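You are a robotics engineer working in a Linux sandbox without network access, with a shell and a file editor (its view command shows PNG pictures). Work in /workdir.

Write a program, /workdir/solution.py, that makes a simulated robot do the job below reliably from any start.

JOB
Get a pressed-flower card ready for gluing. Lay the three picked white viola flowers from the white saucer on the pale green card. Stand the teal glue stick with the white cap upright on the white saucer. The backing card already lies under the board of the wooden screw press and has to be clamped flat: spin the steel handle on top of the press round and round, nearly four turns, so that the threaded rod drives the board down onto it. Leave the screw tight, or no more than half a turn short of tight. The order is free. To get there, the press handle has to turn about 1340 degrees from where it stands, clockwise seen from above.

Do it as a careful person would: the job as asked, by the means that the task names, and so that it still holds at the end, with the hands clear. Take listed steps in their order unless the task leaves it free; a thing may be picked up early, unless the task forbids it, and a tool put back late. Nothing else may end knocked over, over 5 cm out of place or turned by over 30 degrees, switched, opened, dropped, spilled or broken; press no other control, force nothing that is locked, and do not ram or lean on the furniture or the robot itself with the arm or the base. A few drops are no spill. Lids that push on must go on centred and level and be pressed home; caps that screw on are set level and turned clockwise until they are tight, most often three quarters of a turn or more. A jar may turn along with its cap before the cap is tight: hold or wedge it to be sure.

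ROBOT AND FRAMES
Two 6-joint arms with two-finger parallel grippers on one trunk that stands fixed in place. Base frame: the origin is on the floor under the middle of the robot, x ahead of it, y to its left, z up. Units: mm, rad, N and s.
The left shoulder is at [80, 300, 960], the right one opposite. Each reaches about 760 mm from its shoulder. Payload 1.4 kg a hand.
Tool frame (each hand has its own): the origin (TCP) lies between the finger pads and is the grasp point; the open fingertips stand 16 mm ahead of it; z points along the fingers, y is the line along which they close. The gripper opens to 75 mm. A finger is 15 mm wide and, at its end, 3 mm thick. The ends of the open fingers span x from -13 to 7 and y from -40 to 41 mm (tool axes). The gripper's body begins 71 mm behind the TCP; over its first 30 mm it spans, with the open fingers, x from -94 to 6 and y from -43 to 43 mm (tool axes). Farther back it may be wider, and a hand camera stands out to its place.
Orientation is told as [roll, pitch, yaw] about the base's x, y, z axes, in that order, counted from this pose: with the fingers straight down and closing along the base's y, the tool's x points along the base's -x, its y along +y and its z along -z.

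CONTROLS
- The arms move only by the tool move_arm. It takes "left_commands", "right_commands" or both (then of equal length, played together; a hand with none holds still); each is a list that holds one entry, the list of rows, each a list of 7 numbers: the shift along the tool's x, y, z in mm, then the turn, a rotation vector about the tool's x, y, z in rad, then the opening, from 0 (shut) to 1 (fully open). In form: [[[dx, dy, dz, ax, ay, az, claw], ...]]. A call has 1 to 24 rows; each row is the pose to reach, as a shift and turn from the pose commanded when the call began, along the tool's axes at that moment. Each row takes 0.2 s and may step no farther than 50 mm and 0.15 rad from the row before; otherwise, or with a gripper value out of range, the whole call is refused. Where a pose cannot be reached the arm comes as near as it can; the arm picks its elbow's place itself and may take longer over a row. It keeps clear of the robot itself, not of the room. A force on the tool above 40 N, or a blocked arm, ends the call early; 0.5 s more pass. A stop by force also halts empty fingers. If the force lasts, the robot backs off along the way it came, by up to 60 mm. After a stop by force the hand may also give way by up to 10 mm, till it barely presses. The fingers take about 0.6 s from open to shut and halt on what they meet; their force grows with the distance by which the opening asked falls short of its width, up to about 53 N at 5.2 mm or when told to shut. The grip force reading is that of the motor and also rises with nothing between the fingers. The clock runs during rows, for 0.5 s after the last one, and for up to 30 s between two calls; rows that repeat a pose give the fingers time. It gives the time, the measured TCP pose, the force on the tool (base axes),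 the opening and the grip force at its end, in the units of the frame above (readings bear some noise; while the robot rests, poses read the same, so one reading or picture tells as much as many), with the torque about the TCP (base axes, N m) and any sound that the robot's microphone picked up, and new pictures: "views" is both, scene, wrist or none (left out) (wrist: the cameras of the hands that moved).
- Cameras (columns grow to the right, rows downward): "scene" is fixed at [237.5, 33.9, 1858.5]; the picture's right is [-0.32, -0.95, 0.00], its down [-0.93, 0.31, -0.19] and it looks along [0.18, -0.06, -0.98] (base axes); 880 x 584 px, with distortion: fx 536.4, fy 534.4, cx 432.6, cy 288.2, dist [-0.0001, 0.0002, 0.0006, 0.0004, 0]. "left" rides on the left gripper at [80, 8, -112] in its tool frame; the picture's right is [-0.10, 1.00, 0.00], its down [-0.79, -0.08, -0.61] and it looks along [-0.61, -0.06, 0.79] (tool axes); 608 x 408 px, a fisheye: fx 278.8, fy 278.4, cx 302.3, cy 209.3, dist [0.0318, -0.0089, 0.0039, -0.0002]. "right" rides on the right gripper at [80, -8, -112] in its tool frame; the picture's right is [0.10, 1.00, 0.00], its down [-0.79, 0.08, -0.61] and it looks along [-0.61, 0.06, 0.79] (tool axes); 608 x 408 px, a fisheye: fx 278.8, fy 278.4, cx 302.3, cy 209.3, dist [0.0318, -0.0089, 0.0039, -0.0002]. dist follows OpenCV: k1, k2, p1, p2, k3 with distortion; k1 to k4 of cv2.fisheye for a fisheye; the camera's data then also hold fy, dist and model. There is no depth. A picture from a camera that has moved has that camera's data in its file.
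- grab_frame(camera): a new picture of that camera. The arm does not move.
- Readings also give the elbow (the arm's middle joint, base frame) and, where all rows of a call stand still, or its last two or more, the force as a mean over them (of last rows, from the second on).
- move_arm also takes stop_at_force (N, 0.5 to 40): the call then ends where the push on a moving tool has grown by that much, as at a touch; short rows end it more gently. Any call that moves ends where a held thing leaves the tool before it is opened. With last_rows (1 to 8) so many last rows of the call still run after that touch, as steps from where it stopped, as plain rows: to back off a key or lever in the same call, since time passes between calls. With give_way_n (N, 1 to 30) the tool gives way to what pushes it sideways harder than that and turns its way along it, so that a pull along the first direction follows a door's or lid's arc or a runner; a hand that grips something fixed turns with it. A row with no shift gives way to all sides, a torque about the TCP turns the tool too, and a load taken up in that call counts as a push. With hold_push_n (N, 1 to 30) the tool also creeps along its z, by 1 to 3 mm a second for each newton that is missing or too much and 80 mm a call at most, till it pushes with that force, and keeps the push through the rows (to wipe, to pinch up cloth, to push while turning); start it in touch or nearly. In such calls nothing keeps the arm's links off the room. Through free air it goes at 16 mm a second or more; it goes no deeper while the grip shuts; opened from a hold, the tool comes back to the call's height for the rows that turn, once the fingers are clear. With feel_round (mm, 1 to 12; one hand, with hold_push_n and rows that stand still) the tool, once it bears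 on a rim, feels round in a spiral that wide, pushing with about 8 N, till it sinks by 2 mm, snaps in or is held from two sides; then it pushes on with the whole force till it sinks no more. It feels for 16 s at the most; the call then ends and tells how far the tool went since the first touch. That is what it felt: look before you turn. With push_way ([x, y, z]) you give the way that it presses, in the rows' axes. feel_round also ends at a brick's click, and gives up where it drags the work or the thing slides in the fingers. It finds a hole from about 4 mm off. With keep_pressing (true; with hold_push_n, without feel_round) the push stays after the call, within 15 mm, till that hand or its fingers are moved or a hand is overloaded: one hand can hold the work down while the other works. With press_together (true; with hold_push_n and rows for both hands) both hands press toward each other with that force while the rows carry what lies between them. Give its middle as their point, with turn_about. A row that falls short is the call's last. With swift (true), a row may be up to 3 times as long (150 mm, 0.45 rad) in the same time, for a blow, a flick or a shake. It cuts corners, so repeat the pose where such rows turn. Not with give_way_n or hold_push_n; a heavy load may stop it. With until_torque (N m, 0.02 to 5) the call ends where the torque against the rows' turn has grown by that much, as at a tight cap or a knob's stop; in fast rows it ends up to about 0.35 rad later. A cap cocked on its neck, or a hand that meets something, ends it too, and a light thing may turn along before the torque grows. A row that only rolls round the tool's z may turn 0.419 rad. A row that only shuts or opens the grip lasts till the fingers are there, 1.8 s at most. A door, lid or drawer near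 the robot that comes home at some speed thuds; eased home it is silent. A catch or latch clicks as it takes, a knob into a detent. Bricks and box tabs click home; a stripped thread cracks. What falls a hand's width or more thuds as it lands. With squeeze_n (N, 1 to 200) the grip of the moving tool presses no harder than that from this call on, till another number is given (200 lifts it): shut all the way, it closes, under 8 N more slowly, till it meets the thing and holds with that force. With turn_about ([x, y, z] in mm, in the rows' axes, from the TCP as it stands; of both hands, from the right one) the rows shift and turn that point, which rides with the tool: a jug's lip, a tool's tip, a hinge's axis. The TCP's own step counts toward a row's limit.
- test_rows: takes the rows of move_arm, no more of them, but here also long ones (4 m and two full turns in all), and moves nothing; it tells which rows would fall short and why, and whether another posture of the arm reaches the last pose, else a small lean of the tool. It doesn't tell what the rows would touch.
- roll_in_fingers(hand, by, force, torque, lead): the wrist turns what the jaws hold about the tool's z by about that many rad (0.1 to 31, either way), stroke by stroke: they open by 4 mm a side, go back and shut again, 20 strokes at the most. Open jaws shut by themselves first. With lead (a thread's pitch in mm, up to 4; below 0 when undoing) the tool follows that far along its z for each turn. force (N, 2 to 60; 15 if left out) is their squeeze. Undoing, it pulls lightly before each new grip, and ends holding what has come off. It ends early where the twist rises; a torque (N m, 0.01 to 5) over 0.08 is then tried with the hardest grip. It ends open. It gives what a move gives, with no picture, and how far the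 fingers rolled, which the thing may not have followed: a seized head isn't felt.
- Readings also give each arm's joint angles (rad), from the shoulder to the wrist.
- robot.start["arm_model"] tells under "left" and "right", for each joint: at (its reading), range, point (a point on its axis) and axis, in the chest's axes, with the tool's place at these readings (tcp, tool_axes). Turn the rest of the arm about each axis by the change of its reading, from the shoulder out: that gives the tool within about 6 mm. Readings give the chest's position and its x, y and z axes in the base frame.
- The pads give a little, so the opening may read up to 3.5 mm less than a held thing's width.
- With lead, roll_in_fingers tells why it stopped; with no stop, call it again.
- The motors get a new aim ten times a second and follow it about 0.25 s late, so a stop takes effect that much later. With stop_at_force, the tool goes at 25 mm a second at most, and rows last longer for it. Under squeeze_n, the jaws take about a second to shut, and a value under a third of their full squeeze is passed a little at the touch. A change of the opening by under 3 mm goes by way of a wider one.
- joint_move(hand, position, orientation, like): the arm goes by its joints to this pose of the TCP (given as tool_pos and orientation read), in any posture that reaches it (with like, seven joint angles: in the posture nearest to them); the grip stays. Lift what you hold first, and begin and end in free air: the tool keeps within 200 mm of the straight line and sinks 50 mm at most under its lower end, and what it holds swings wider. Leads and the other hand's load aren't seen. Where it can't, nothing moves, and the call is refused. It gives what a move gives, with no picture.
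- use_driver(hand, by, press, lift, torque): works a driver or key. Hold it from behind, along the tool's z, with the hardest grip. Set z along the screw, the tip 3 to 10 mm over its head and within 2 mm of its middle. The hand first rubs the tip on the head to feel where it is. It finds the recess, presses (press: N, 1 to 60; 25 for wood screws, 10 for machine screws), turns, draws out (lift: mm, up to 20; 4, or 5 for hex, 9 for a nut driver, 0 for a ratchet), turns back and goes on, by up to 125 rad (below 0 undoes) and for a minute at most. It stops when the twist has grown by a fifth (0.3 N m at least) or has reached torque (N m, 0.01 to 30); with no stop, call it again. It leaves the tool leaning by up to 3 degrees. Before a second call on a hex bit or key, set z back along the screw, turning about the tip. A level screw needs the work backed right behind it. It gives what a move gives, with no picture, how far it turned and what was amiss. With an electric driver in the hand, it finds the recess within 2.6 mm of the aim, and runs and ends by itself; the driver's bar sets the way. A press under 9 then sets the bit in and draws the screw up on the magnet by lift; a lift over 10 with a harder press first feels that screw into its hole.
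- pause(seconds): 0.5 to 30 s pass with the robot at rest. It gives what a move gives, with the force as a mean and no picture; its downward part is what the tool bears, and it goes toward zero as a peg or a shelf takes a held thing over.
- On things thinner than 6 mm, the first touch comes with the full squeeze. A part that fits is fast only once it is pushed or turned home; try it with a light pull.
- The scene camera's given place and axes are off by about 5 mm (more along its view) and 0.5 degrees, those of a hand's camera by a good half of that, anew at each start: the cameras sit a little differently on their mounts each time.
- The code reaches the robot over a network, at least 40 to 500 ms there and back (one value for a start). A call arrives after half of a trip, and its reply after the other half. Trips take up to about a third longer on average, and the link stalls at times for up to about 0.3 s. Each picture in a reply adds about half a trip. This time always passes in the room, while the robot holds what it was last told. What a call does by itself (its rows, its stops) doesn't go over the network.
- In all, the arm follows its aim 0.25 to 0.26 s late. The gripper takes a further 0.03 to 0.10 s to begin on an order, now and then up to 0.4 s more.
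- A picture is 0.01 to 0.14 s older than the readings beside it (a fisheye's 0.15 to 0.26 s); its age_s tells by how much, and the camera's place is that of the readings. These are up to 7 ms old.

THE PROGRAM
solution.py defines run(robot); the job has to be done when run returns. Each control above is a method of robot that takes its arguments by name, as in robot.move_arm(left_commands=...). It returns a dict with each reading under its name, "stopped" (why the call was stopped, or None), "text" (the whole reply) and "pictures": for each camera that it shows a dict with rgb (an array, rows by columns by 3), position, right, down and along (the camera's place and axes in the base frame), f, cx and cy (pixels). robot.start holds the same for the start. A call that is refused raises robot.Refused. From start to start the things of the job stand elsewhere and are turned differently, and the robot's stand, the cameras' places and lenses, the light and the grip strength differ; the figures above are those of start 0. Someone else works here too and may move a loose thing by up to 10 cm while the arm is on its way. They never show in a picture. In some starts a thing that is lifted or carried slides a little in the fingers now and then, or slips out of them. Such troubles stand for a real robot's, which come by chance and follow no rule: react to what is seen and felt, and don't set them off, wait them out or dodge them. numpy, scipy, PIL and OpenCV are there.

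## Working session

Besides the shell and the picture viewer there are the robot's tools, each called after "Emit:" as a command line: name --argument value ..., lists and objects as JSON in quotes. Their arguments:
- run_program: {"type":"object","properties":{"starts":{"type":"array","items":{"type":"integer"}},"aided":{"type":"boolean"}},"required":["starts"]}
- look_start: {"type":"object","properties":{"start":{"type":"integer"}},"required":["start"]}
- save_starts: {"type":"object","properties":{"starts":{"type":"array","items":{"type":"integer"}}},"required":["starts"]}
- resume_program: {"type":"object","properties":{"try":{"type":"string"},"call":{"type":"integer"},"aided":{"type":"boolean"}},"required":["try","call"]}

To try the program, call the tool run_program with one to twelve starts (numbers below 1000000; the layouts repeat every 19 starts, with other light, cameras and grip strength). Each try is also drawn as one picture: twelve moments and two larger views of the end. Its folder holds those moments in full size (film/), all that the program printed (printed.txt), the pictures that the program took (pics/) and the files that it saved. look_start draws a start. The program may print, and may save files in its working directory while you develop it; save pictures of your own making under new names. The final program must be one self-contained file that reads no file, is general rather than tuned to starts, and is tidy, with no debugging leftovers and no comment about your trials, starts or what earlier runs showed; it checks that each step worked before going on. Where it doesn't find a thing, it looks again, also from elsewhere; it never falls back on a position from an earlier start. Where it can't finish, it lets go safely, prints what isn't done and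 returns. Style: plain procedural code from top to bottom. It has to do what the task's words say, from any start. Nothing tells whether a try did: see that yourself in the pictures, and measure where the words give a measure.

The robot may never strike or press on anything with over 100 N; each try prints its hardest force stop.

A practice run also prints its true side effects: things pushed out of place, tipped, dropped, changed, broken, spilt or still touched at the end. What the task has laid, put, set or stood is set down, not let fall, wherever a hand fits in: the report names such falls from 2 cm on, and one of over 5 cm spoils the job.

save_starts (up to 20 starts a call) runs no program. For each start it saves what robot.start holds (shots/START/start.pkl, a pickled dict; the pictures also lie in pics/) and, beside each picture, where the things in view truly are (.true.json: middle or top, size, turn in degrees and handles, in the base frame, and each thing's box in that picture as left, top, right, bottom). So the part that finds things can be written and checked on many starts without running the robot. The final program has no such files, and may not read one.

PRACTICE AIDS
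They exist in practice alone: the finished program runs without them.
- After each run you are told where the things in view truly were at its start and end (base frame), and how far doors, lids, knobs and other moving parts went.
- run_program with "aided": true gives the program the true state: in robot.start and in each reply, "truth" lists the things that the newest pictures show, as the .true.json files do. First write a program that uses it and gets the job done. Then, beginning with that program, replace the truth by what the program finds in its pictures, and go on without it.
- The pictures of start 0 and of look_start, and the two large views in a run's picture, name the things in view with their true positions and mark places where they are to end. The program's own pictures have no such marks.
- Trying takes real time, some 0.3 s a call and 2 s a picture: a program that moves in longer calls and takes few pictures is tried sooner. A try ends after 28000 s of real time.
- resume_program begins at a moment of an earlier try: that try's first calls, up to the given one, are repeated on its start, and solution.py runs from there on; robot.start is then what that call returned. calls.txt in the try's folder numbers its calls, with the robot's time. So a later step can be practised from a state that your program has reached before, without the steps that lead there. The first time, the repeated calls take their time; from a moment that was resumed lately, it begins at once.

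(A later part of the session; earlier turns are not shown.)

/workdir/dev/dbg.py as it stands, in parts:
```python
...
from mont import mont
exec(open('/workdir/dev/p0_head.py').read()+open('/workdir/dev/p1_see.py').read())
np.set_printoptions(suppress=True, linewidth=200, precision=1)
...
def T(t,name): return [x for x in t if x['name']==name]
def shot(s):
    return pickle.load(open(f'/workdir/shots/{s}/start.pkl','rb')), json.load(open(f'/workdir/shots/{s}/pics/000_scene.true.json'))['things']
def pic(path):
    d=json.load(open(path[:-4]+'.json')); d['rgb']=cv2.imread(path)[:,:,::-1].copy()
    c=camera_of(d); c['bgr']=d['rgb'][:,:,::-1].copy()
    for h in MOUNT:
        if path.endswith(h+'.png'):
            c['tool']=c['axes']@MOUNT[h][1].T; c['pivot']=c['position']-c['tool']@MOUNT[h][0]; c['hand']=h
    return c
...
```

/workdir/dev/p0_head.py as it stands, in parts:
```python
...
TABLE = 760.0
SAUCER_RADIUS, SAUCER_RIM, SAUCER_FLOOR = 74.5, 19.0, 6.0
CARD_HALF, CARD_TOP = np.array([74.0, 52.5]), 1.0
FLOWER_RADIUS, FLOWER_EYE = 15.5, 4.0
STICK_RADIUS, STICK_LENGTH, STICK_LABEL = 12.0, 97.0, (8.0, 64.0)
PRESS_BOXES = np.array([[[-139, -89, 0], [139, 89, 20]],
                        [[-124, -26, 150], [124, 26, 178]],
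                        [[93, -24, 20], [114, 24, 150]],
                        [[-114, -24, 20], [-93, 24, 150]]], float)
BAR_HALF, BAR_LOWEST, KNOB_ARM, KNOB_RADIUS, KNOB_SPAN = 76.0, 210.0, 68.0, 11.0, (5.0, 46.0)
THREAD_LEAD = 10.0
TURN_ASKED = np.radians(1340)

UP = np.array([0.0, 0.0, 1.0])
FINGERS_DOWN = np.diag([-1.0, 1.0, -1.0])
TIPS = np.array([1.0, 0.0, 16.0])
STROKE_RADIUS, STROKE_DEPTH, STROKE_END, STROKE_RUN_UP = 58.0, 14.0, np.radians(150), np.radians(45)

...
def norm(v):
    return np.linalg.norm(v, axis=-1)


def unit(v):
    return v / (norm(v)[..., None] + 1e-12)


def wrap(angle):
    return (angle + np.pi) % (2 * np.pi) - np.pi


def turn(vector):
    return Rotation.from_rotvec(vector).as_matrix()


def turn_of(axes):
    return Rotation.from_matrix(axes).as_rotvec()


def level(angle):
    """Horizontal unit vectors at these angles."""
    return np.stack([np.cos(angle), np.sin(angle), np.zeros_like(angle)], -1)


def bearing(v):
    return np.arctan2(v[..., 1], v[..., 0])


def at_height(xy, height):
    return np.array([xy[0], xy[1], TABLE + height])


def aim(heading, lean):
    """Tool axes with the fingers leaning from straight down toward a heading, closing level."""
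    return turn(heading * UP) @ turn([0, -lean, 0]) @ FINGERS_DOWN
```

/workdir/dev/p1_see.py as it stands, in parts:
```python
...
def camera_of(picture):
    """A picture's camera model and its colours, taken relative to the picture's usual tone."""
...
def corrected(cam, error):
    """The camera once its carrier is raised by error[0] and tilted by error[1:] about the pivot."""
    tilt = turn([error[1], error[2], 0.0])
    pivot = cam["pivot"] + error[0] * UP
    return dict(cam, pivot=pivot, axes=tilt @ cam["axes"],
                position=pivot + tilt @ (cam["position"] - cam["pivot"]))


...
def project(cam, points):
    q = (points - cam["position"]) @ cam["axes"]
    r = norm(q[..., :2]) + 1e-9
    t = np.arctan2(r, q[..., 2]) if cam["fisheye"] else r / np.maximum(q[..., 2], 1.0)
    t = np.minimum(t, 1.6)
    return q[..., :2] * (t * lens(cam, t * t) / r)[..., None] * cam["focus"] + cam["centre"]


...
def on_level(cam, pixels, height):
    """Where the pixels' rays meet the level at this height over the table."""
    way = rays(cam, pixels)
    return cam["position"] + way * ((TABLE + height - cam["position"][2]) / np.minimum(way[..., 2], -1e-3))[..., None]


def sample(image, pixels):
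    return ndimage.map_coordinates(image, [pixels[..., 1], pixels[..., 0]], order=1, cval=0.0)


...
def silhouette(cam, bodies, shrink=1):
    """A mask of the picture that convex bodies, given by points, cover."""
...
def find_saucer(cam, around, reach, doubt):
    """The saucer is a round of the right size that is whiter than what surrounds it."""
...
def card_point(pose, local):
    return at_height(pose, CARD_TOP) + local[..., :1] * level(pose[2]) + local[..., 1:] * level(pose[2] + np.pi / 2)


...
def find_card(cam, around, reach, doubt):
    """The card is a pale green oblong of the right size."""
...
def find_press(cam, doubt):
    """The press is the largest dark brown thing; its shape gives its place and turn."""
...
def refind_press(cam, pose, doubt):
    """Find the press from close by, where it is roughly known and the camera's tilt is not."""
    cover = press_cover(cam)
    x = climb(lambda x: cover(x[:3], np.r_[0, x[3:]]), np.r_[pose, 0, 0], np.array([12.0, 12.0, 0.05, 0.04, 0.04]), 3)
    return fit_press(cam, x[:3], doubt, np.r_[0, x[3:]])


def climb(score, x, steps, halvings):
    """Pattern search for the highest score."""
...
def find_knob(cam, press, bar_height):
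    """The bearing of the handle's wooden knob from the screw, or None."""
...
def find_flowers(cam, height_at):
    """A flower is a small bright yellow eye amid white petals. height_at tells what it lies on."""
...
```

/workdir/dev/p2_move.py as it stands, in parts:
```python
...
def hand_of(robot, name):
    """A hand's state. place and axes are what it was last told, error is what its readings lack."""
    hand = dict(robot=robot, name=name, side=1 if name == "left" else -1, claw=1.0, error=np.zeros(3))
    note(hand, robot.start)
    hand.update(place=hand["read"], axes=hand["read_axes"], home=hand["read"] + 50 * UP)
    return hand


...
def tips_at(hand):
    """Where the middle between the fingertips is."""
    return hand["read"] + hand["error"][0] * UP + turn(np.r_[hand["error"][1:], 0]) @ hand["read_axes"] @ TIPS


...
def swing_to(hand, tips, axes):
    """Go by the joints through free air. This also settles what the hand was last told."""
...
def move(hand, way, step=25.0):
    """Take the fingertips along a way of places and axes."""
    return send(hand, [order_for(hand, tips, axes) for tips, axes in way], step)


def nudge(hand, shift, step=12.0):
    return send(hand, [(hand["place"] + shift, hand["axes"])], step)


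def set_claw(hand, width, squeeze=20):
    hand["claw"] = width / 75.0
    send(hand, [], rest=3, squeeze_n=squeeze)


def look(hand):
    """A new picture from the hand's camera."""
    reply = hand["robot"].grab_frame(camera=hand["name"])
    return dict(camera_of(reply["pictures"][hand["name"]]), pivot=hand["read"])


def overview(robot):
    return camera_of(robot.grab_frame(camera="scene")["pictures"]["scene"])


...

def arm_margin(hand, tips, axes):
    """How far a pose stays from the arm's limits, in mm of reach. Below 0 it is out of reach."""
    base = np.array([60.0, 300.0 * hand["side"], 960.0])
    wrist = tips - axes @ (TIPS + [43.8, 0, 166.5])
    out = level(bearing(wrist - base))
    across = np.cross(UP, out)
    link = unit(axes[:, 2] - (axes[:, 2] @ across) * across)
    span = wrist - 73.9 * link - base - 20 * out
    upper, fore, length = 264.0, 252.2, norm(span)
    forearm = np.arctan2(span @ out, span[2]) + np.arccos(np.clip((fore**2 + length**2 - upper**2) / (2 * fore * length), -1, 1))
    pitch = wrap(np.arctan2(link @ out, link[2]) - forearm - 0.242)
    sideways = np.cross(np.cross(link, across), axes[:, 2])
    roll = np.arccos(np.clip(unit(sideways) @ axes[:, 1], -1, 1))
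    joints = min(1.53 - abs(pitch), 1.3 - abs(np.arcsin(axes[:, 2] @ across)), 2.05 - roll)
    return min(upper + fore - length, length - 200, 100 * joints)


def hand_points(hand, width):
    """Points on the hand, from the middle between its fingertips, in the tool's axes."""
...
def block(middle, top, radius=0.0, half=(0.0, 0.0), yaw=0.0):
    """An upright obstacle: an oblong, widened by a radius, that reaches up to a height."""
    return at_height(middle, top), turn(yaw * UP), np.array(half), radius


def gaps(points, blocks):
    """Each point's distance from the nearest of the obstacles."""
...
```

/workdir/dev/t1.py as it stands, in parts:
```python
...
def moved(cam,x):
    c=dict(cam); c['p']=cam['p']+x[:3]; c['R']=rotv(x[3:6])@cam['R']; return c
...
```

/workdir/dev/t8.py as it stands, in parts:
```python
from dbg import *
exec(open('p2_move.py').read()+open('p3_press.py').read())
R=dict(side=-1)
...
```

View /tmp/m.png

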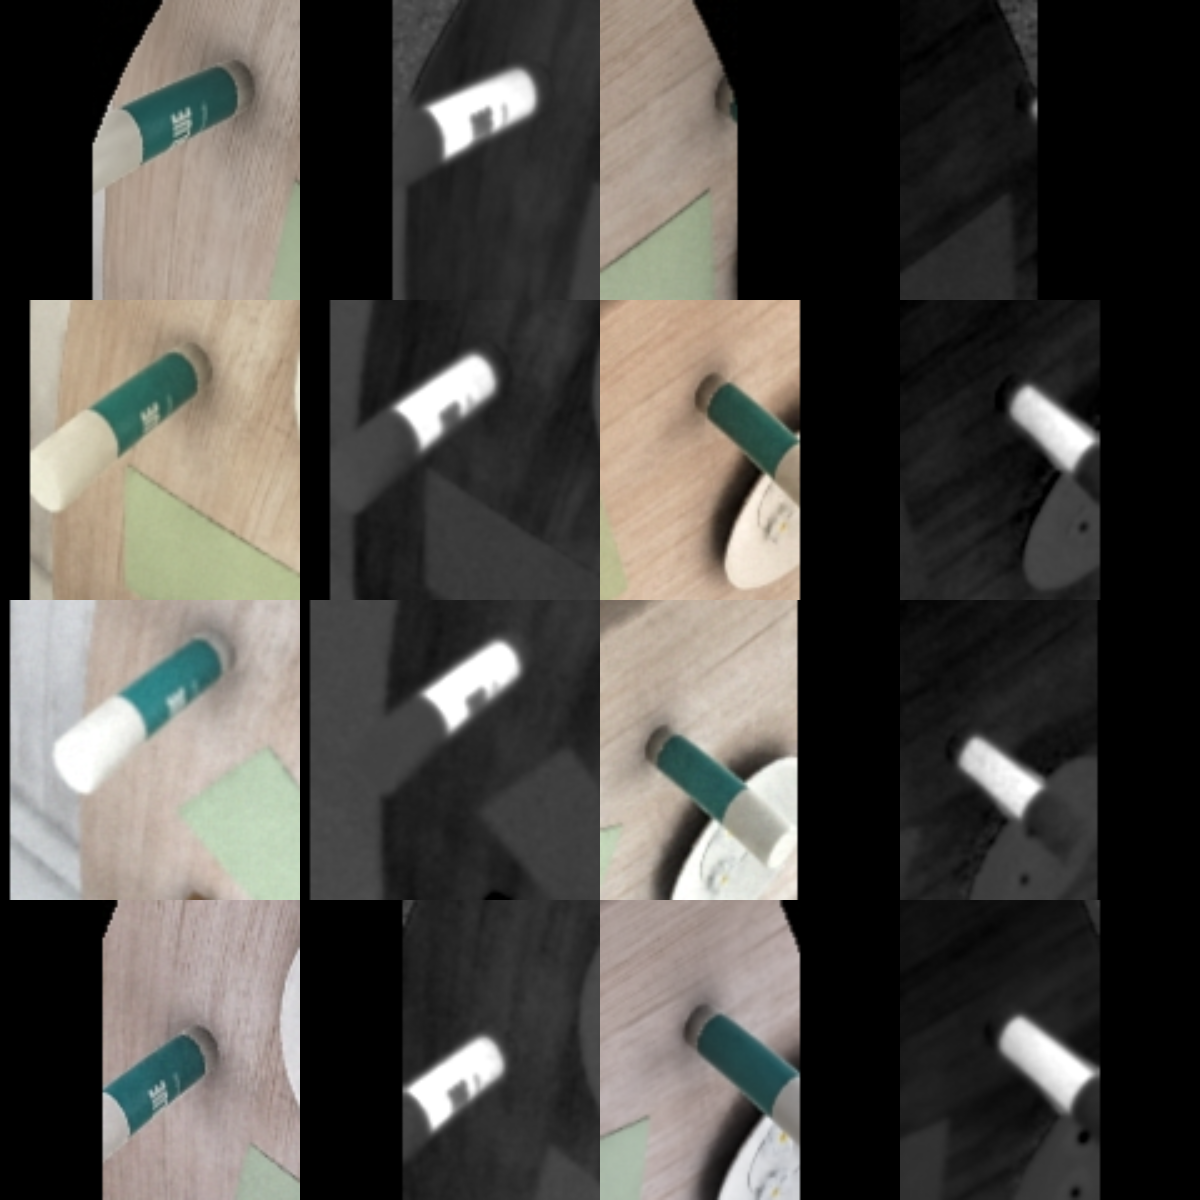

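```bash
cd /workdir/dev; cat >> p1_see.py <<'EOF'


def stick_part(foot, axis, span):
    first = unit(np.cross(axis, [0.6, 0.0, 0.8]))
    angles = np.linspace(0, 2 * np.pi, 20, endpoint=False)[:, None]
    ring = STICK_RADIUS * (np.cos(angles) * first + np.sin(angles) * np.cross(axis, first))
    return np.concatenate([foot + along * axis + ring for along in np.linspace(*span, 3)])


def label_match(cam, label, foot, axis):
    """How well a stick with this foot and axis explains the teal patch, from 0 to 1."""
    near_end = (STICK_LABEL[1], STICK_LENGTH) if (cam["position"] - foot) @ axis > 36 else (0.0, STICK_LABEL[0])
    model = silhouette(cam, [stick_part(foot, axis, STICK_LABEL)]) & ~silhouette(cam, [stick_part(foot, axis, near_end)])
    model &= label | ~cam["black"]
    return np.count_nonzero(model & label) / np.count_nonzero(model | label)


def teal_patches(cam):
    teal = cv2.morphologyEx((cam["teal"] > 0.3).astype(np.uint8), cv2.MORPH_CLOSE, np.ones((7, 7)))
    count, numbers, stats, _ = cv2.connectedComponentsWithStats(teal)
    largest = 1 + np.argsort(-stats[1:count, cv2.CC_STAT_AREA])[:2]
    return [ndimage.binary_fill_holes(numbers == n) for n in largest if stats[n, cv2.CC_STAT_AREA] > 120]


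def find_stick(cam, height_at):
    """The glue stick's foot and axis, standing or lying, from the shape of its teal label."""
    middle = np.mean(STICK_LABEL)

    def standing(x):
        return at_height(x, height_at(x)), UP

    def lying(x):
        return at_height(x, height_at(x) + STICK_RADIUS) - middle * level(x[2]), level(x[2])

    for label in teal_patches(cam):
        pixel = np.argwhere(label).mean(0)[::-1]
        spot = on_level(cam, pixel, middle)
        if norm(spot - cam["position"]) > 450:
            continue
        x = climb(lambda x: label_match(cam, label, *standing(x)), spot[:2], np.array([8.0, 8.0]), 5)
        poses = [standing(x)]
        spot = on_level(cam, pixel, STICK_RADIUS + 3)
        x = max((np.r_[spot[:2], yaw] for yaw in np.arange(12) * np.pi / 12), key=lambda x: label_match(cam, label, *lying(x)))
        x = climb(lambda x: label_match(cam, label, *lying(x)), x, np.array([6.0, 6.0, 0.12]), 4)
        poses.append(max((lying(x), lying(x + [0, 0, np.pi])), key=lambda pose: cap_whiteness(cam, *pose)))
        foot, axis = max(poses, key=lambda pose: label_match(cam, label, *pose))
        match = label_match(cam, label, foot, axis)
        if match > 0.65:
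            return dict(foot=foot, axis=axis, match=match)
    return None


def cap_whiteness(cam, foot, axis):
    points = foot + np.linspace(STICK_LABEL[1] + 8, STICK_LENGTH - 3, 9)[:, None] * axis + 0.8 * STICK_RADIUS * UP
    pixels = project(cam, points)
    return np.median(sample(cam["white"], pixels))


def mount_error(cam, place, axes):
    """How far the hand's camera sits off its stated place, in the tool's axes, from the open fingertips in its picture."""
    tips = place + np.array([[4.5, -39.5, 14.7], [4.5, 39.5, 14.7]]) @ axes.T
    _, numbers = cv2.connectedComponents(cv2.morphologyEx(cam["black"].astype(np.uint8), cv2.MORPH_OPEN, np.ones((2, 2))))
    fingers = numbers == 1 + np.argmax(np.bincount(numbers[300:, 200:400].ravel(), minlength=2)[1:])
    seen = []
    for column, row in np.round(project(cam, tips)).astype(int) - 20:
        rows, columns = np.nonzero(fingers[row:row + 45, column:column + 40])
        if len(rows) == 0 or rows.min() == 0:
            return np.zeros(3)
        seen.append([column + columns[rows <= rows.min() + 2].mean(), row + rows.min()])
    fit = least_squares(lambda off: np.r_[(project(cam, tips - axes @ off) - seen).ravel(), off / 3], np.zeros(3))
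    return fit.x if fit.cost < 6 else np.zeros(3)
EOF
python3 - <<'EOF'
s=open('p2_move.py').read()
s=s.replace('claw=1.0, error=np.zeros(3))','claw=1.0, error=np.zeros(3), mount=np.zeros(3))')
s=s.replace('''    return dict(camera_of(reply["pictures"][hand["name"]]), pivot=hand["read"])
''','''    cam = camera_of(reply["pictures"][hand["name"]])
    if hand["width"] > 74 and not hand["mount"].any():
        hand["mount"] = mount_error(cam, hand["read"], hand["read_axes"])
    return dict(cam, pivot=hand["read"], position=cam["position"] + hand["read_axes"] @ hand["mount"])
''')
s=s.replace('''def set_claw(''','''def steer(hand, tips, within):
    """The soft joints leave the hand off its order, so correct the order till the fingertips are there."""
    for _ in range(5):
        miss = tips - tips_at(hand)
        if norm(miss[:2]) < within and abs(miss[2]) < 1.5 * within:
            break
        if not nudge(hand, 0.85 * miss):
            return False
    return True


def touch_down(hand, tips):
    """Sink in small steps till the hand stops following, as it should at about this place."""
    if not steer(hand, tips + 7 * UP, 1.8):
        return False
    still = 0
    while tips_at(hand)[2] > tips[2] - 12:
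        before = hand["read"][2]
        if not nudge(hand, -2.2 * UP):
            return False
        still = still + 1 if before - hand["read"][2] < 0.5 else 0
        if still >= (2 if tips_at(hand)[2] < tips[2] + 3 else 4):
            return nudge(hand, (2.2 * still - 2) * UP)
    return True


def set_claw(''')
s=s.replace('''def arm_margin(hand, tips, axes):''','''def arm_heading(hand, point):
    return bearing(point[:2] - np.array([60.0, 300.0 * hand["side"]]))


def arm_margin(hand, tips, axes):''')
s=s.replace('''    base = np.array([60.0, 300.0 * hand["side"], 960.0])
    wrist = tips - axes @ (TIPS + [43.8, 0, 166.5])
    out = level(bearing(wrist - base))
''','''    wrist = tips - axes @ (TIPS + [43.8, 0, 166.5])
    out = level(arm_heading(hand, wrist))
''').replace("span = wrist - 73.9 * link - base - 20 * out",'span = wrist - 73.9 * link - [60.0, 300.0 * hand["side"], 960.0] - 20 * out')
open('p2_move.py','w').write(s)
s=open('p0_head.py').read()
s=s.replace('UP = np.array','''# The spread of a camera's error in height and tilt: fixed, on a hand, and on a hand once measured.
SCENE_DOUBT, HAND_DOUBT, SMALL_DOUBT = (1.0, 0.001), (5.0, 0.07), (1.5, 0.015)

UP = np.array''',1)
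open('p0_head.py','w').write(s)
EOF
cat > p3_table.py <<'EOF'


# ---------------------------------------------------------------- keeping track of the table

def surface(things, points):
    """The height of what lies under these points: the saucer or the table."""
    out = norm(points[..., :2] - things["saucer"])
    return np.where(out < SAUCER_RADIUS, np.interp(out, [SAUCER_WELL, SAUCER_RADIUS], [SAUCER_FLOOR, SAUCER_RIM]), CARD_TOP / 2)


def obstacles(things, without=None):
    """The things to keep clear of. The tall ones are given some extra room."""
    press, stick = things["press"], things["stick"]
    found = [block(press, 25, 8, PRESS_BOXES[0, 1, :2], press[2]), block(press, 195, 14, PRESS_BOXES[1, 1, :2], press[2]),
             block(press, 305, BAR_HALF + 16)]
    found += [block(flower, surface(things, flower) + 6, FLOWER_RADIUS) for flower in things["flowers"] if flower is not without]
    if stick and stick is not without:
        half = stick["axis"] * STICK_LENGTH / 2
        found.append(block(stick["foot"] + half, stick["foot"][2] + 2 * half[2] + 12 - TABLE, STICK_RADIUS + 10,
                           (norm(half[:2]), 0.0), bearing(half)))
    return found


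def room(hand, things, tips, axes, width, blocks):
    """How much room a pose leaves to the things, the table and the arm's limits; 10 is plenty."""
    local = hand_points(hand, width)
    points = tips + local @ axes.T
    over = points[:, 2] - TABLE - surface(things, points) - 0.1 * np.maximum(norm(local) - 40, 0)
    return min(gaps(points, blocks).min(), arm_margin(hand, tips, axes) - 6, 12 + 1.5 * over.min(), 10.0)


def observe(hand, things):
    """Take a picture with the hand's camera and bring up to date what it shows. Gives the flowers in it."""
    cam = look(hand)
    if norm(things["saucer"] - hand["read"][:2]) < 130:
        fit = find_saucer(cam, things["saucer"], 120, HAND_DOUBT)
        if fit:
            things["saucer"] = fit["pose"]
            hand["error"] = fit["error"]
    cam = corrected(cam, hand["error"])
    if norm(things["card"][:2] - hand["read"][:2]) < 130:
        fit = find_card(cam, things["card"], 120, SMALL_DOUBT)
        if fit:
            things["card"] = np.r_[fit["pose"][:2], things["card"][2] + wrap(2 * (fit["pose"][2] - things["card"][2])) / 2]
    stick = find_stick(cam, lambda point: surface(things, point))
    things["stick_seen"] = bool(stick)
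    things["stick"] = stick or things["stick"]
    return [flower for flower in find_flowers(cam, lambda point: surface(things, point))
            if min(norm(flower[:2] - things["saucer"]), norm(flower[:2] - things["card"][:2])) < 190]


def travel(hand, tips, axes):
    """Rise over the things on the table, cross and come down."""
    here, height = tips_at(hand), max(tips[2], TABLE + TRAVEL_HEIGHT)
    way = [(np.r_[tips[:2], height], axes), (tips, axes)]
    if here[2] < TABLE + TRAVEL_HEIGHT - 12 and norm(here[:2] - tips[:2]) > 8:
        nudge(hand, (TABLE + TRAVEL_HEIGHT + 6 - here[2]) * UP, 25)
    return move(hand, way, 30)


def view_over(hand, things, spot, height=TRAVEL_HEIGHT):
    """Bring the camera over a spot and observe."""
    toward, blocks = arm_heading(hand, spot), obstacles(things)
    poses = [(at_height(spot, height) - (height * 1.25 * lean - 10) * level(toward + swing), aim(toward + swing, lean))
             for lean in (0.2, 0.3, 0.4, 0.5, 0.6) for swing in (0.0, 0.3, -0.3, 0.6, -0.6)]
    travel(hand, *max(poses, key=lambda pose: room(hand, things, *pose, 75, blocks)))
    if hand["claw"] < 1:
        set_claw(hand, 75)
    return observe(hand, things)


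def spots_around(spot):
    return [spot[:2] + 80 * level(angle)[:2] for angle in np.radians([-90, 180, 0])]


def count_flowers(hand, things):
    """Look over the card and the saucer, and farther afield if that doesn't show all three flowers."""
    found = []
    views = [(things["card"], TRAVEL_HEIGHT), (things["saucer"], TRAVEL_HEIGHT)]
    views += [(spot, 175.0) for middle in (things["saucer"], things["card"]) for spot in [middle] + spots_around(middle)]
    for number, (spot, height) in enumerate(views):
        if number >= 2 and len(found) >= 3:
            break
        for flower in view_over(hand, things, spot, height):
            distance = norm(flower - hand["read"])
            same = [pair for pair in found if norm(pair[0] - flower) < 22]
            if all(distance < pair[1] for pair in same):
                found = [pair for pair in found if norm(pair[0] - flower) >= 22] + [(flower, distance)]
    things["flowers"] = [flower for flower, _ in sorted(found, key=lambda pair: pair[1])[:3]]


def carry(hand, things, tips, axes, hang, blocks):
    """Lift what the hand holds and take it over a place, as low as the things on the way allow."""
    start = tips_at(hand)
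    start_axes = turn(np.r_[hand["error"][1:], 0]) @ hand["axes"]
    rotation = turn_of(start_axes.T @ axes)
    for height in TABLE + hang + np.array([32.0, 42.0, 55.0, 75.0, 100.0, 125.0]):
        way = [(np.r_[(start + t * (tips - start))[:2], height], start_axes @ turn(t * rotation)) for t in np.linspace(0, 1, 10)]
        if min(gaps(place + hand_points(hand, hand["width"]) @ turned.T, blocks).min() for place, turned in way) > 3:
            break
    return (nudge(hand, (height - start[2] + 8) * UP, 10) and steer(hand, way[0][0], 5)
            and move(hand, [(way[-1][0] + 2 * UP, axes)], 16))


def let_go(hand, width):
    """Open, rise clear and settle the hand's order anew."""
    set_claw(hand, width)
    nudge(hand, 25 * UP, 8)
    nudge(hand, max(TABLE + TRAVEL_HEIGHT + 6 - tips_at(hand)[2], 0.0) * UP, 25)


# ---------------------------------------------------------------- the flowers

def on_card(things, flower):
    local = (flower - at_height(things["card"], 0.0)) @ turn(things["card"][2] * UP)
    return bool(np.all(np.abs(local[:2]) < CARD_HALF - FLOWER_RADIUS - 6))


def seat(hand, things, spot, axes, width):
    """Where the fingertips are when the lower of them just touches down beside this spot."""
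    points = at_height(spot, 0.0) + hand_points(hand, width) @ axes.T
    return at_height(spot, np.max(TABLE + surface(things, points) - points[:, 2]))


def best_heading(hand, things, spot, lean, width, blocks):
    """The worth and the heading of the best pose for fingers on both sides of a flower at this spot."""
    tips, toward = at_height(spot, surface(things, spot) + 5 * np.sin(lean)), arm_heading(hand, spot)
    return max((room(hand, things, tips, aim(toward + swing, lean), width, blocks) - 0.8 * abs(swing), toward + swing)
               for swing in np.radians(np.arange(-100, 101, 10)))


def free_spot(things, flower):
    """A place on the card, in its own axes, that is clear of the other flowers and of the glue stick."""
    blocks = obstacles(things, flower)
    spots = np.array([(-36, -16), (36, -16), (0, 16), (-38, 18), (38, 18), (0, -18), (-42, 0), (42, 0), (0, 0)], float)
    return spots[np.argmax(np.minimum(gaps(card_point(things["card"], spots), blocks), 26))]


def plan_flower(hand, things, flower):
    """The best way to take this flower and lay it down. One lean serves for both, so that it stays level."""
    local, blocks = free_spot(things, flower), obstacles(things, flower)
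    plans = []
    for lean in (0.15, 0.3, 0.45, 0.6):
        take = best_heading(hand, things, flower, lean, FLOWER_OPENING, blocks)
        lay = best_heading(hand, things, card_point(things["card"], local), lean, FLOWER_OPENING, blocks)
        plans.append(dict(worth=min(take[0], lay[0]) + 0.3 * (take[0] + lay[0]) - 3 * lean, flower=flower, local=local,
                          take=aim(take[1], lean), lay=aim(lay[1], lean)))
    return max(plans, key=lambda plan: plan["worth"])


def take_flower(hand, things, plan):
    """Grip the flower from the sides, unless a last look from close by shows that it has been moved."""
    flower, axes = plan["flower"], plan["take"]
    set_claw(hand, FLOWER_OPENING)
    travel(hand, at_height(flower, 40.0), axes)
    near = [seen for seen in observe(hand, things) if norm(seen[:2] - flower[:2]) < 12]
    if not near:
        return False
    tips = seat(hand, things, near[0], axes, FLOWER_OPENING)
    if not (move(hand, [(tips + 14 * UP, axes)], 12) and touch_down(hand, tips)):
        return False
    set_claw(hand, 0, 4)
    return 18 < hand["width"] < 37


def lay_flower(hand, things, plan):
    axes = plan["lay"]
    spot = card_point(things["card"], plan["local"])
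    if not carry(hand, things, spot, axes, 0.0, obstacles(things, plan["flower"])) or hand["width"] < 12:
        return
    observe(hand, things)
    tips = seat(hand, things, card_point(things["card"], plan["local"]), axes, hand["width"])
    if steer(hand, np.r_[tips[:2], tips_at(hand)[2]], 8) and move(hand, [(tips + 14 * UP, axes)], 12):
        touch_down(hand, tips)


def lay_flowers(hand, things):
    """Move flowers till all three are seen on the card."""
    for attempt in range(10):
        count_flowers(hand, things)
        loose = [flower for flower in things["flowers"] if not on_card(things, flower)]
        if not loose or attempt == 9:
            break
        plan = max((plan_flower(hand, things, flower) for flower in loose), key=lambda plan: plan["worth"])
        if take_flower(hand, things, plan):
            lay_flower(hand, things, plan)
        let_go(hand, FLOWER_OPENING - 4)
    return len(things["flowers"]) == 3 and not loose


# ---------------------------------------------------------------- the glue stick

def locate_stick(hand, things):
    """Look for the stick where it was last seen, then round about, and end with a close look at it."""
    last = things["stick"]["foot"] if things["stick"] else things["saucer"]
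    views = [(last, TRAVEL_HEIGHT)] + [(spot, 175.0) for middle in (last, things["saucer"], things["card"])
                                       for spot in [middle] + spots_around(middle)]
    for spot, height in views:
        view_over(hand, things, spot, height)
        if things["stick_seen"] and norm(things["stick"]["foot"][:2] - hand["read"][:2]) > 70:
            view_over(hand, things, things["stick"]["foot"])
        if things["stick_seen"]:
            return True
    return False


def stick_stands(things):
    stick = things["stick"]
    return stick["axis"][2] > 0.9 and norm(stick["foot"][:2] - things["saucer"]) < SAUCER_WELL - STICK_RADIUS


def grip_tips(foot, axis, axes):
    return foot + STICK_GRIP * axis + 8 * axes[:, 2]


def plan_stick(hand, things):
    """The tool's axes for taking the stick and for standing it up. A lying one is turned by leaning the hand."""
    stick, goal = things["stick"], at_height(things["saucer"], SAUCER_FLOOR)
    blocks, swings = obstacles(things, stick), np.radians(np.arange(-90, 91, 15))
    toward, upright = arm_heading(hand, stick["foot"]), stick["axis"][2] > 0.9

    def worth(foot, axis, heading, lean):
        axes = aim(heading, lean)
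        return (room(hand, things, grip_tips(foot, axis, axes), axes, STICK_OPENING, blocks)
                - 0.8 * abs(wrap(heading - arm_heading(hand, foot))))

    plans = []
    for heading in toward + swings if upright else bearing(stick["axis"]) + np.array([0, np.pi]):
        for lean in (0.15, 0.3) if upright else np.arange(-0.7, 1.0, 0.1):
            end_lean = lean + np.arctan2(stick["axis"] @ level(heading), stick["axis"][2])
            stand = max((worth(goal, UP, end, end_lean), end) for end in arm_heading(hand, goal) + swings)
            plans.append((min(worth(stick["foot"], stick["axis"], heading, lean), stand[0]) + 0.1 * stand[0],
                          aim(heading, lean), aim(stand[1], end_lean)))
    return max(plans, key=lambda plan: plan[0])[1:]


def take_stick(hand, things, axes):
    """Grip the stick's body, unless a last look from close by shows that it has been moved."""
    planned = things["stick"]
    tips = grip_tips(planned["foot"], planned["axis"], axes)
    set_claw(hand, STICK_OPENING)
    travel(hand, tips + (STICK_LENGTH * planned["axis"][2] * 0.5 + 35) * UP, axes)
    observe(hand, things)
    stick = things["stick"]
    if not things["stick_seen"] or norm(stick["foot"] - planned["foot"]) > 15 or stick["axis"] @ planned["axis"] < 0.95:
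        return False
    tips = grip_tips(stick["foot"], stick["axis"], axes)
    if not (steer(hand, np.r_[tips[:2], tips_at(hand)[2]], 4) and move(hand, [(tips + 8 * UP, axes)], 15)
            and steer(hand, tips, 2)):
        return False
    set_claw(hand, 0, 15)
    return 17 < hand["width"] < 30


def set_stick(hand, things, axes):
    stick, goal = things["stick"], at_height(things["saucer"], SAUCER_FLOOR)
    tips = grip_tips(goal, UP, axes)
    if not carry(hand, things, tips, axes, tips[2] - goal[2], obstacles(things, stick)) or hand["width"] < 12:
        return
    observe(hand, things)
    things["stick"] = dict(foot=at_height(things["saucer"], SAUCER_FLOOR), axis=UP)
    tips = grip_tips(things["stick"]["foot"], UP, axes)
    if steer(hand, np.r_[tips[:2], tips_at(hand)[2]], 8) and move(hand, [(tips + 16 * UP, axes)], 10):
        touch_down(hand, tips)


def stand_stick(hand, things):
    """Move the glue stick till it is seen standing in the middle of the saucer."""
    for attempt in range(7):
        if not locate_stick(hand, things):
            return False
        if stick_stands(things) or attempt == 6:
            break
        take, stand = plan_stick(hand, things)
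        if take_stick(hand, things, take):
            set_stick(hand, things, stand)
        let_go(hand, STICK_OPENING)
    return stick_stands(things)
EOF
rm p3_press.py; cat > p4_press.py <<'EOF'


# ---------------------------------------------------------------- the press

def bar_height(turned):
    return BAR_START - THREAD_LEAD * turned / (2 * np.pi)


def leaning(hand, tips, heading, least):
    """The pose at this place and heading that leans no more than the arm's reach asks."""
    leans = np.arange(least, 1.35, 0.01)
    lean = next((lean for lean in leans if arm_margin(hand, tips, aim(heading, lean)) > 14), leans[-1])
    return tips, aim(heading, lean)


def pushing_pose(hand, press, angle, height, back=0.0):
    """The shut fingers on their circle round the screw. The angle runs clockwise from the arm's side."""
    toward = arm_heading(hand, press)
    heading = toward + np.interp(angle, [-1.45, STROKE_END], [0.7, -0.17])
    tips = at_height(press, height) + STROKE_RADIUS * level(toward + np.pi - angle) - back * level(heading)
    return leaning(hand, tips, heading, 0.8)


def stroke_angle(hand, press, direction):
    return wrap(arm_heading(hand, press) + np.pi / 2 - direction) + np.pi / 2


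def watch_handle(hand, press, turned):
    """Look at the press between the open fingers. Gives its pose and the knob's bearing, or None."""
    for distance, height, swing in ((190, 310, 0.0), (240, 330, 0.25), (150, 335, -0.1), (260, 290, 0.0)):
        heading = arm_heading(hand, press) + swing
        move(hand, [leaning(hand, at_height(press, height) - distance * level(heading), heading, 0.62)], 30)
        set_claw(hand, 75)
        cam = look(hand)
        fit = refind_press(cam, press, HAND_DOUBT)
        knob = fit and find_knob(corrected(cam, fit["error"]), fit["pose"], bar_height(turned))
        if knob is not None:
            # The hand may be twisted about the upright, too; the scene camera gave the press's true turn.
            twist = wrap(press[2] - fit["pose"][2])
            middle = hand["read"] + turn(twist * UP) @ (at_height(fit["pose"], 0.0) - hand["read"])
            hand["error"] = fit["error"]
            return np.r_[middle[:2], press[2]], knob + twist
    return None


def stroke(hand, press, knob, turned):
    """Push the nearer end of the bar on by up to half a turn. Tells whether the screw held fast."""
    start = (stroke_angle(hand, press, knob) + 1.0) % np.pi - 1.0
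    angles = np.linspace(start - STROKE_RUN_UP, STROKE_END, int((STROKE_END - start + STROKE_RUN_UP) / 0.17) + 2)
    totals = turned + np.maximum(angles - start, 0)
    heights = np.maximum(bar_height(totals) - 20, (bar_height(totals) + PRESS_BOXES[1, 1, 2] + 10) / 2)
    way = [pushing_pose(hand, press, angle, height) for angle, height in zip(angles, heights)]
    # Toward the end of the thread the hand goes step by step, to feel the screw come tight.
    brisk = max(np.count_nonzero(totals < TURN_ASKED + 0.2), 1)
    set_claw(hand, 0)
    going = (move(hand, [pushing_pose(hand, press, angles[0], heights[0] + rise, 70.0) for rise in (75.0, 0.0)], 30)
             and move(hand, way[:brisk], 15))
    for first in range(brisk, len(way), 2):
        if going:
            before, part = tips_at(hand), way[first:first + 2]
            asked = part[-1][0] - way[first - 1][0]
            going = move(hand, part, 6) and (len(part) < 2 or (tips_at(hand) - before) @ asked > 0.35 * asked @ asked)
    angle = np.clip(stroke_angle(hand, press, bearing(tips_at(hand)[:2] - press[:2])), angles[0], STROKE_END)
    height = np.interp(angle, angles, heights)
    move(hand, [pushing_pose(hand, press, angle - 0.15, height + 5), pushing_pose(hand, press, angle - 0.3, height + 85, 40.0)], 25)
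    return not going


def tighten_press(hand, press):
    """Turn the handle, counting the turn by its knob, till the screw is tight. Gives the turn made."""
    turned, idle = 0.0, 0
    seen = watch_handle(hand, press, turned)
    while seen and idle < 3 and turned < TURN_ASKED + np.pi:
        press, knob = seen
        held = stroke(hand, press, knob, turned)
        seen = watch_handle(hand, press, min(turned + np.pi, TURN_ASKED + 1.0))
        gain = wrap(knob - seen[1] - np.pi / 2) + np.pi / 2 if seen else 0.0
        turned += gain
        idle += gain < 0.2
        if held and turned > TURN_ASKED - 0.3:
            break
    return turned
EOF
cat > p5_run.py <<'EOF'


# ---------------------------------------------------------------- the job

def survey(robot, left, right):
    """Find the saucer, the card and the press from above; if the arms hide one, move them and look again."""
    found = {}
    for back in (0.0, 0.0, 70.0, 130.0):
        for hand in (left, right) if back else ():
            move(hand, [(hand["home"] + [-back, 0, 30], aim(0.0, 0.0))])
        cam = overview(robot)
        for name, fit in (("saucer", find_saucer(cam, [450, 50], 400, SCENE_DOUBT)),
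                          ("card", find_card(cam, [450, 50], 400, SCENE_DOUBT)), ("press", find_press(cam, SCENE_DOUBT))):
            if fit:
                found[name] = fit["pose"]
        if len(found) == 3:
            return dict(found, stick=None, stick_seen=False, flowers=[])
    print("Not found:", ", ".join(sorted({"saucer", "card", "press"} - set(found))))
    return None


def park(hand):
    nudge(hand, max(hand["home"][2] - tips_at(hand)[2], 0.0) * UP, 25)
    move(hand, [(hand["home"], aim(0.0, 0.0))], 30)


def run(robot):
    left, right = hand_of(robot, "left"), hand_of(robot, "right")
    for hand in (left, right):
        swing_to(hand, hand["home"], aim(0.0, 0.0))
    things = survey(robot, left, right)
    if not things:
        print("Not done: the whole job.")
        return
    turned = tighten_press(right, things["press"])
    park(right)
    view_over(left, things, things["saucer"])
    laid = lay_flowers(left, things)
    stands = stand_stick(left, things)
    park(left)
    print(np.degrees(turned), laid, stands)
EOF
python3 - <<'EOF'
s=open('/workdir/dev/p0_head.py').read()
s=s.replace('SAUCER_RADIUS, SAUCER_RIM, SAUCER_FLOOR = 74.5, 19.0, 6.0','SAUCER_RADIUS, SAUCER_RIM, SAUCER_WELL, SAUCER_FLOOR = 74.5, 19.0, 33.0, 6.0')
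s=s.replace('BAR_HALF, BAR_LOWEST, KNOB_ARM, KNOB_RADIUS, KNOB_SPAN = 76.0, 210.0, 68.0, 11.0, (5.0, 46.0)','BAR_HALF, BAR_START, KNOB_ARM, KNOB_SPAN = 76.0, 250.0, 68.0, (5.0, 46.0)')
s=s.replace('STROKE_RADIUS, STROKE_DEPTH, STROKE_END, STROKE_RUN_UP = 58.0, 14.0,','TRAVEL_HEIGHT, FLOWER_OPENING, STICK_OPENING, STICK_GRIP = 125.0, 47.0, 62.0, 44.0\nSTROKE_RADIUS, STROKE_END, STROKE_RUN_UP = 58.0,')
open('/workdir/dev/p0_head.py','w').write(s)
s=open('/workdir/dev/p2_move.py').read()
s=s.replace('home=hand["read"] + 50 * UP','home=hand["read"] + 70 * UP')
open('/workdir/dev/p2_move.py','w').write(s)
EOF
cat > p9_debug.py <<'EOF'


# ---- development trace
np.set_printoptions(suppress=True, linewidth=200, precision=1)
LOG = open("trace.txt", "w")
STATE = dict(t=0.0, truth=None)
def log(*a):
    print("%6.1f" % STATE["t"], *a, file=LOG, flush=True)
def brief(x):
    if isinstance(x, dict): return {k: brief(v) for k, v in x.items() if k in ("pose", "error", "share", "extent", "foot", "axis", "match", "worth", "flower", "local", "take", "lay")}
    if isinstance(x, np.ndarray) and x.shape == (3, 3): return "h%.0f l%.2f" % (np.degrees(bearing(x[:, 1]) - np.pi / 2), np.arctan2(-x[2, 0], -x[2, 2]))
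    if isinstance(x, np.ndarray): return np.round(x, 3 if np.abs(x).min() < 3.2 else 1).tolist()
    if isinstance(x, (list, tuple)): return [brief(v) for v in x]
    if isinstance(x, float): return round(float(x), 2)
    return x
def traced(name):
    f = globals()[name]
    def g(*a, **k):
        r = f(*a, **k)
        extra = ""
        if a and isinstance(a[0], dict) and "robot" in a[0]:
            extra = "tips %s w %.1f" % (tips_at(a[0]).round(1), a[0]["width"])
            if name in ("touch_down",): extra += " goal %s" % a[1].round(1)
        log(name, brief(r), extra)
        return r
    globals()[name] = g
for n in "find_saucer find_card find_press refind_press find_knob find_stick find_flowers mount_error touch_down take_flower lay_flower plan_flower plan_stick take_stick set_stick carry stroke watch_handle".split():
    traced(n)
_run = run
class Spy:
    def __init__(s, r): s.r = r; s.start = r.start; s.Refused = r.Refused
    def __getattr__(s, n):
        def call(**k):
            rep = getattr(s.r, n)(**k)
            STATE["t"] = rep.get("time", STATE["t"])
            if rep.get("stopped"): log("STOPPED", n, rep["stopped"], "|", rep["text"][:700])
            elif re.search("sound|heard|thud|short", rep["text"]): log("TEXT", [l for l in rep["text"].split("\n") if re.search("sound|heard|thud|short", l)])
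            if n == "grab_frame":
                log("PIC", k["camera"])
                for t in rep.get("truth") or []:
                    if "pencil" not in t["name"]: log("      true", t["name"], t.get("centre", t.get("top")), t.get("yaw"), t.get("tilt", ""), t.get("now", ""))
            return rep
        return call
def run(robot):
    _run(Spy(robot))
EOF
cat > build.sh <<'EOF'
#!/bin/bash
cd /workdir/dev
cat p0_head.py p1_see.py p2_move.py p3_table.py p4_press.py p5_run.py > clean.py
if [ "$1" = clean ]; then cp clean.py ../solution.py; else cat clean.py p9_debug.py $1 > ../solution.py; fi
python3 -m pyflakes clean.py 2>/dev/null; wc -l ../solution.py
EOF
chmod +x build.sh; ./build.sh
sed -i "s#^exec(open.*#exec(''.join(open('/workdir/dev/'+f).read() for f in 'p0_head.py p1_see.py p2_move.py p3_table.py p4_press.py p5_run.py'.split()))#" dbg.py
cat > t13.py <<'EOF'
from dbg import *
L=dict(side=1)
def hl(x): return "h%.0f l%.2f" % (np.degrees(wrap(bearing(x[:, 1]) - np.pi / 2)), np.arctan2(-x[2, 0], -x[2, 2]))
for s in range(19):
    d,t=shot(s); C=T(t,'green mount board')[0]; t0=time.time()
    th=dict(saucer=np.array(T(t,'saucer')[0]['centre'][:2]),card=np.r_[C['top'][:2],np.radians(C['yaw'])],press=np.r_[T(t,'press handle')[0]['pivot'][:2],np.radians(135)],
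        flowers=[np.array(x['centre']) for x in T(t,'picked viola flower')],stick=dict(foot=at_height(T(t,'glue stick')[0]['centre'],0),axis=UP))
    out=[]
    for i in range(3):
        loose=[f for f in th['flowers'] if not on_card(th,f)]
        p=max((plan_flower(L,th,f) for f in loose),key=lambda p:p['worth'])
        sp=card_point(th['card'],p['local']); b=obstacles(th,p['flower'])
        out.append('%.0f° %s (%.0f) > %s (%.0f)'%(np.degrees(bearing(p['flower'][:2]-th['saucer'])),hl(p['take']),room(L,th,seat(L,th,p['flower'],p['take'],47),p['take'],47,b),hl(p['lay']),room(L,th,seat(L,th,sp,p['lay'],47),p['lay'],47,b)))
        th['flowers']=[f for f in th['flowers'] if f is not p['flower']]+[sp]
    print(s,' | '.join(out),[hl(x) for x in plan_stick(L,th)],'%.1f'%(time.time()-t0))
    for h in ('left','right'):
        c=pic(f'/workdir/shots/{s}/pics/000_{h}.png'); t0=time.time()
        if h=='left': fs=find_saucer(c,th['saucer'],100,HAND_DOUBT)
        else: fs=refind_press(c,th['press'],HAND_DOUBT)
        if fs:
            st=find_stick(corrected(c,fs['error']),lambda p:0.5)
            if st: print('     ',h,st['foot']-th['stick']['foot'],st['axis'],'%.2f'%st['match'],'%.1f'%(time.time()-t0))
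EOF
python3 t13.py
```

```text
1080 ../solution.py
0 23° h22 l0.15 (10) > h-34 l0.15 (10) | -114° h-106 l0.30 (10) > h54 l0.30 (10) | 135° h-40 l0.15 (10) > h39 l0.15 (10) ['h-46 l0.15', 'h-22 l0.15'] 1.0
      left [-7.1  7.1  0.5] [0. 0. 1.] 0.75 0.1
1 22° h15 l0.45 (10) > h-31 l0.45 (10) | -112° h-112 l0.30 (10) > h-58 l0.30 (10) | 133° h-46 l0.60 (10) > h-45 l0.60 (7) ['h-39 l0.15', 'h-18 l0.15'] 1.0
      left [-20.    6.    0.5] [0. 0. 1.] 0.70 0.1
      right [-6.5  4.9  0.5] [0. 0. 1.] 0.74 0.1
2 24° h19 l0.30 (10) > h-17 l0.30 (10) | -114° h-108 l0.30 (10) > h-25 l0.30 (10) | 135° h-41 l0.15 (10) > h38 l0.15 (10) ['h-38 l0.15', 'h-14 l0.15'] 1.0
      left [ 1.4 32.8 12.5] [ 0.1 -1.   0. ] 0.74 0.1
      right [19.  13.5  0.5] [0. 0. 1.] 0.83 0.1
3 23° h22 l0.60 (10) > h-42 l0.60 (10) | -114° h-106 l0.30 (10) > h-28 l0.30 (10) | 135° h-40 l0.15 (10) > h36 l0.15 (9) ['h-46 l0.15', 'h-22 l0.15'] 1.0
      left [12.8 -0.8  0.5] [0. 0. 1.] 0.76 0.1
      right [ 6.9 12.8  0.5] [0. 0. 1.] 0.80 0.1
4 23° h22 l0.30 (10) > h-21 l0.30 (10) | -114° h-106 l0.30 (10) > h-27 l0.30 (10) | 135° h-40 l0.30 (10) > h14 l0.30 (10) ['h-46 l0.15', 'h-22 l0.15'] 1.0
      left [-9.  10.1  0.5] [0. 0. 1.] 0.68 0.1
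      right [-2.4  6.8  0.5] [0. 0. 1.] 0.87 0.1
5 24° h24 l0.15 (10) > h-12 l0.15 (10) | -113° h-115 l0.15 (10) > h-100 l0.15 (10) | 133° h-89 l0.60 (10) > h-47 l0.60 (7) ['h-54 l0.15', 'h-31 l0.15'] 1.0
      left [12.5 -9.8  0.5] [0. 0. 1.] 0.78 0.1
6 23° h22 l0.60 (10) > h-29 l0.60 (10) | -114° h-116 l0.15 (10) > h-26 l0.15 (10) | 135° h-40 l0.30 (10) > h-41 l0.30 (10) ['h-46 l0.15', 'h-22 l0.15'] 1.0
      left [4.6 5.9 0.5] [0. 0. 1.] 0.67 0.1
      right [4.2 8.2 0.5] [0. 0. 1.] 0.85 0.1
7 22° h15 l0.45 (10) > h-27 l0.45 (10) | -112° h-112 l0.15 (10) > h-32 l0.15 (10) | 133° h-46 l0.60 (10) > h18 l0.60 (9) ['h-39 l0.15', 'h-18 l0.15'] 1.0
      left [-17.2   5.3   0.5] [0. 0. 1.] 0.70 0.1
      right [24.1  6.7  0.5] [0. 0. 1.] 0.72 0.1
8 24° h24 l0.15 (10) > h-74 l0.15 (10) | -113° h-115 l0.15 (10) > h-72 l0.15 (10) | 133° h-49 l0.15 (10) > h-117 l0.15 (10) ['h-54 l0.15', 'h-31 l0.15'] 1.0
      left [ 4.6 -4.2  0.5] [0. 0. 1.] 0.87 0.1
9 24° h19 l0.30 (10) > h-29 l0.30 (10) | -114° h-108 l0.30 (10) > h-11 l0.30 (10) | 135° h-41 l0.15 (10) > h-53 l0.15 (10) ['h-38 l0.15', 'h-14 l0.15'] 1.0
      left [-4.8 35.3 12.5] [ 0.1 -1.   0. ] 0.73 0.1
      right [-11.9   5.1   0.5] [0. 0. 1.] 0.78 0.1
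10 24° h18 l0.30 (10) > h-39 l0.30 (10) | -115° h-109 l0.45 (10) > h-41 l0.45 (10) | 135° h-43 l0.15 (10) > h26 l0.15 (10) ['h-46 l0.15', 'h-25 l0.15'] 1.0
      left [10.9 -4.6  0.5] [0. 0. 1.] 0.79 0.1
      right [11.6  3.8  0.5] [0. 0. 1.] 0.74 0.1
11 24° h19 l0.30 (10) > h-18 l0.30 (10) | -114° h-108 l0.30 (10) > h-45 l0.30 (10) | 135° h-41 l0.45 (10) > h27 l0.45 (9) ['h-38 l0.15', 'h-14 l0.15'] 1.1
      left [ 1.1 33.3 12.5] [ 0.1 -1.   0. ] 0.74 0.1
      right [12.7  9.4  0.5] [0. 0. 1.] 0.78 0.1
12 23° h22 l0.15 (10) > h25 l0.15 (10) | -114° h-116 l0.15 (10) > h-63 l0.15 (10) | 135° h-40 l0.30 (10) > h-71 l0.30 (9) ['h-46 l0.15', 'h-22 l0.15'] 1.1
      left [-12.3   4.6   0.5] [0. 0. 1.] 0.71 0.1
      right [-19.8   0.2   0.5] [0. 0. 1.] 0.84 0.1
13 22° h17 l0.30 (10) > h-28 l0.30 (10) | -114° h-114 l0.15 (10) > h-88 l0.15 (10) | 135° h-46 l0.15 (10) > h46 l0.15 (10) ['h-55 l0.15', 'h-27 l0.15'] 1.1
14 23° h24 l0.60 (9) > h-33 l0.60 (10) | -114° h-114 l0.15 (10) > h-15 l0.15 (10) | 137° h-46 l0.15 (10) > h52 l0.15 (10) ['h-37 l0.15', 'h-9 l0.15'] 1.1
      left [ 2.1 36.7 12.5] [ 0. -1.  0.] 0.69 0.1
15 23° h22 l0.15 (10) > h-17 l0.15 (10) | -114° h-116 l0.15 (10) > h25 l0.15 (10) | 135° h-70 l0.60 (10) > h-41 l0.60 (6) ['h-46 l0.15', 'h-22 l0.15'] 1.0
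      left [-6.8  5.8  0.5] [0. 0. 1.] 0.73 0.1
16 24° h19 l0.30 (10) > h-13 l0.30 (10) | -114° h-108 l0.30 (10) > h-20 l0.30 (10) | 135° h-41 l0.30 (10) > h42 l0.30 (10) ['h-38 l0.15', 'h-14 l0.15'] 1.1
      left [ 4.4 34.1 12.5] [ 0.1 -1.   0. ] 0.76 0.1
17 23° h22 l0.30 (10) > h-23 l0.30 (10) | -114° h-116 l0.15 (10) > h-20 l0.15 (10) | 135° h-40 l0.15 (10) > h45 l0.15 (10) ['h-46 l0.15', 'h-22 l0.15'] 1.1
      left [4.2 6.  0.5] [0. 0. 1.] 0.66 0.1
      right [-3.5  4.3  0.5] [0. 0. 1.] 0.81 0.1
18 24° h24 l0.15 (10) > h-26 l0.15 (10) | -113° h-115 l0.15 (10) > h-4 l0.15 (10) | 133° h-49 l0.15 (10) > h28 l0.15 (10) ['h-54 l0.15', 'h-31 l0.15'] 1.2
      left [15.  30.9 12.5] [-0.5 -0.9  0. ] 0.66 0.1
```

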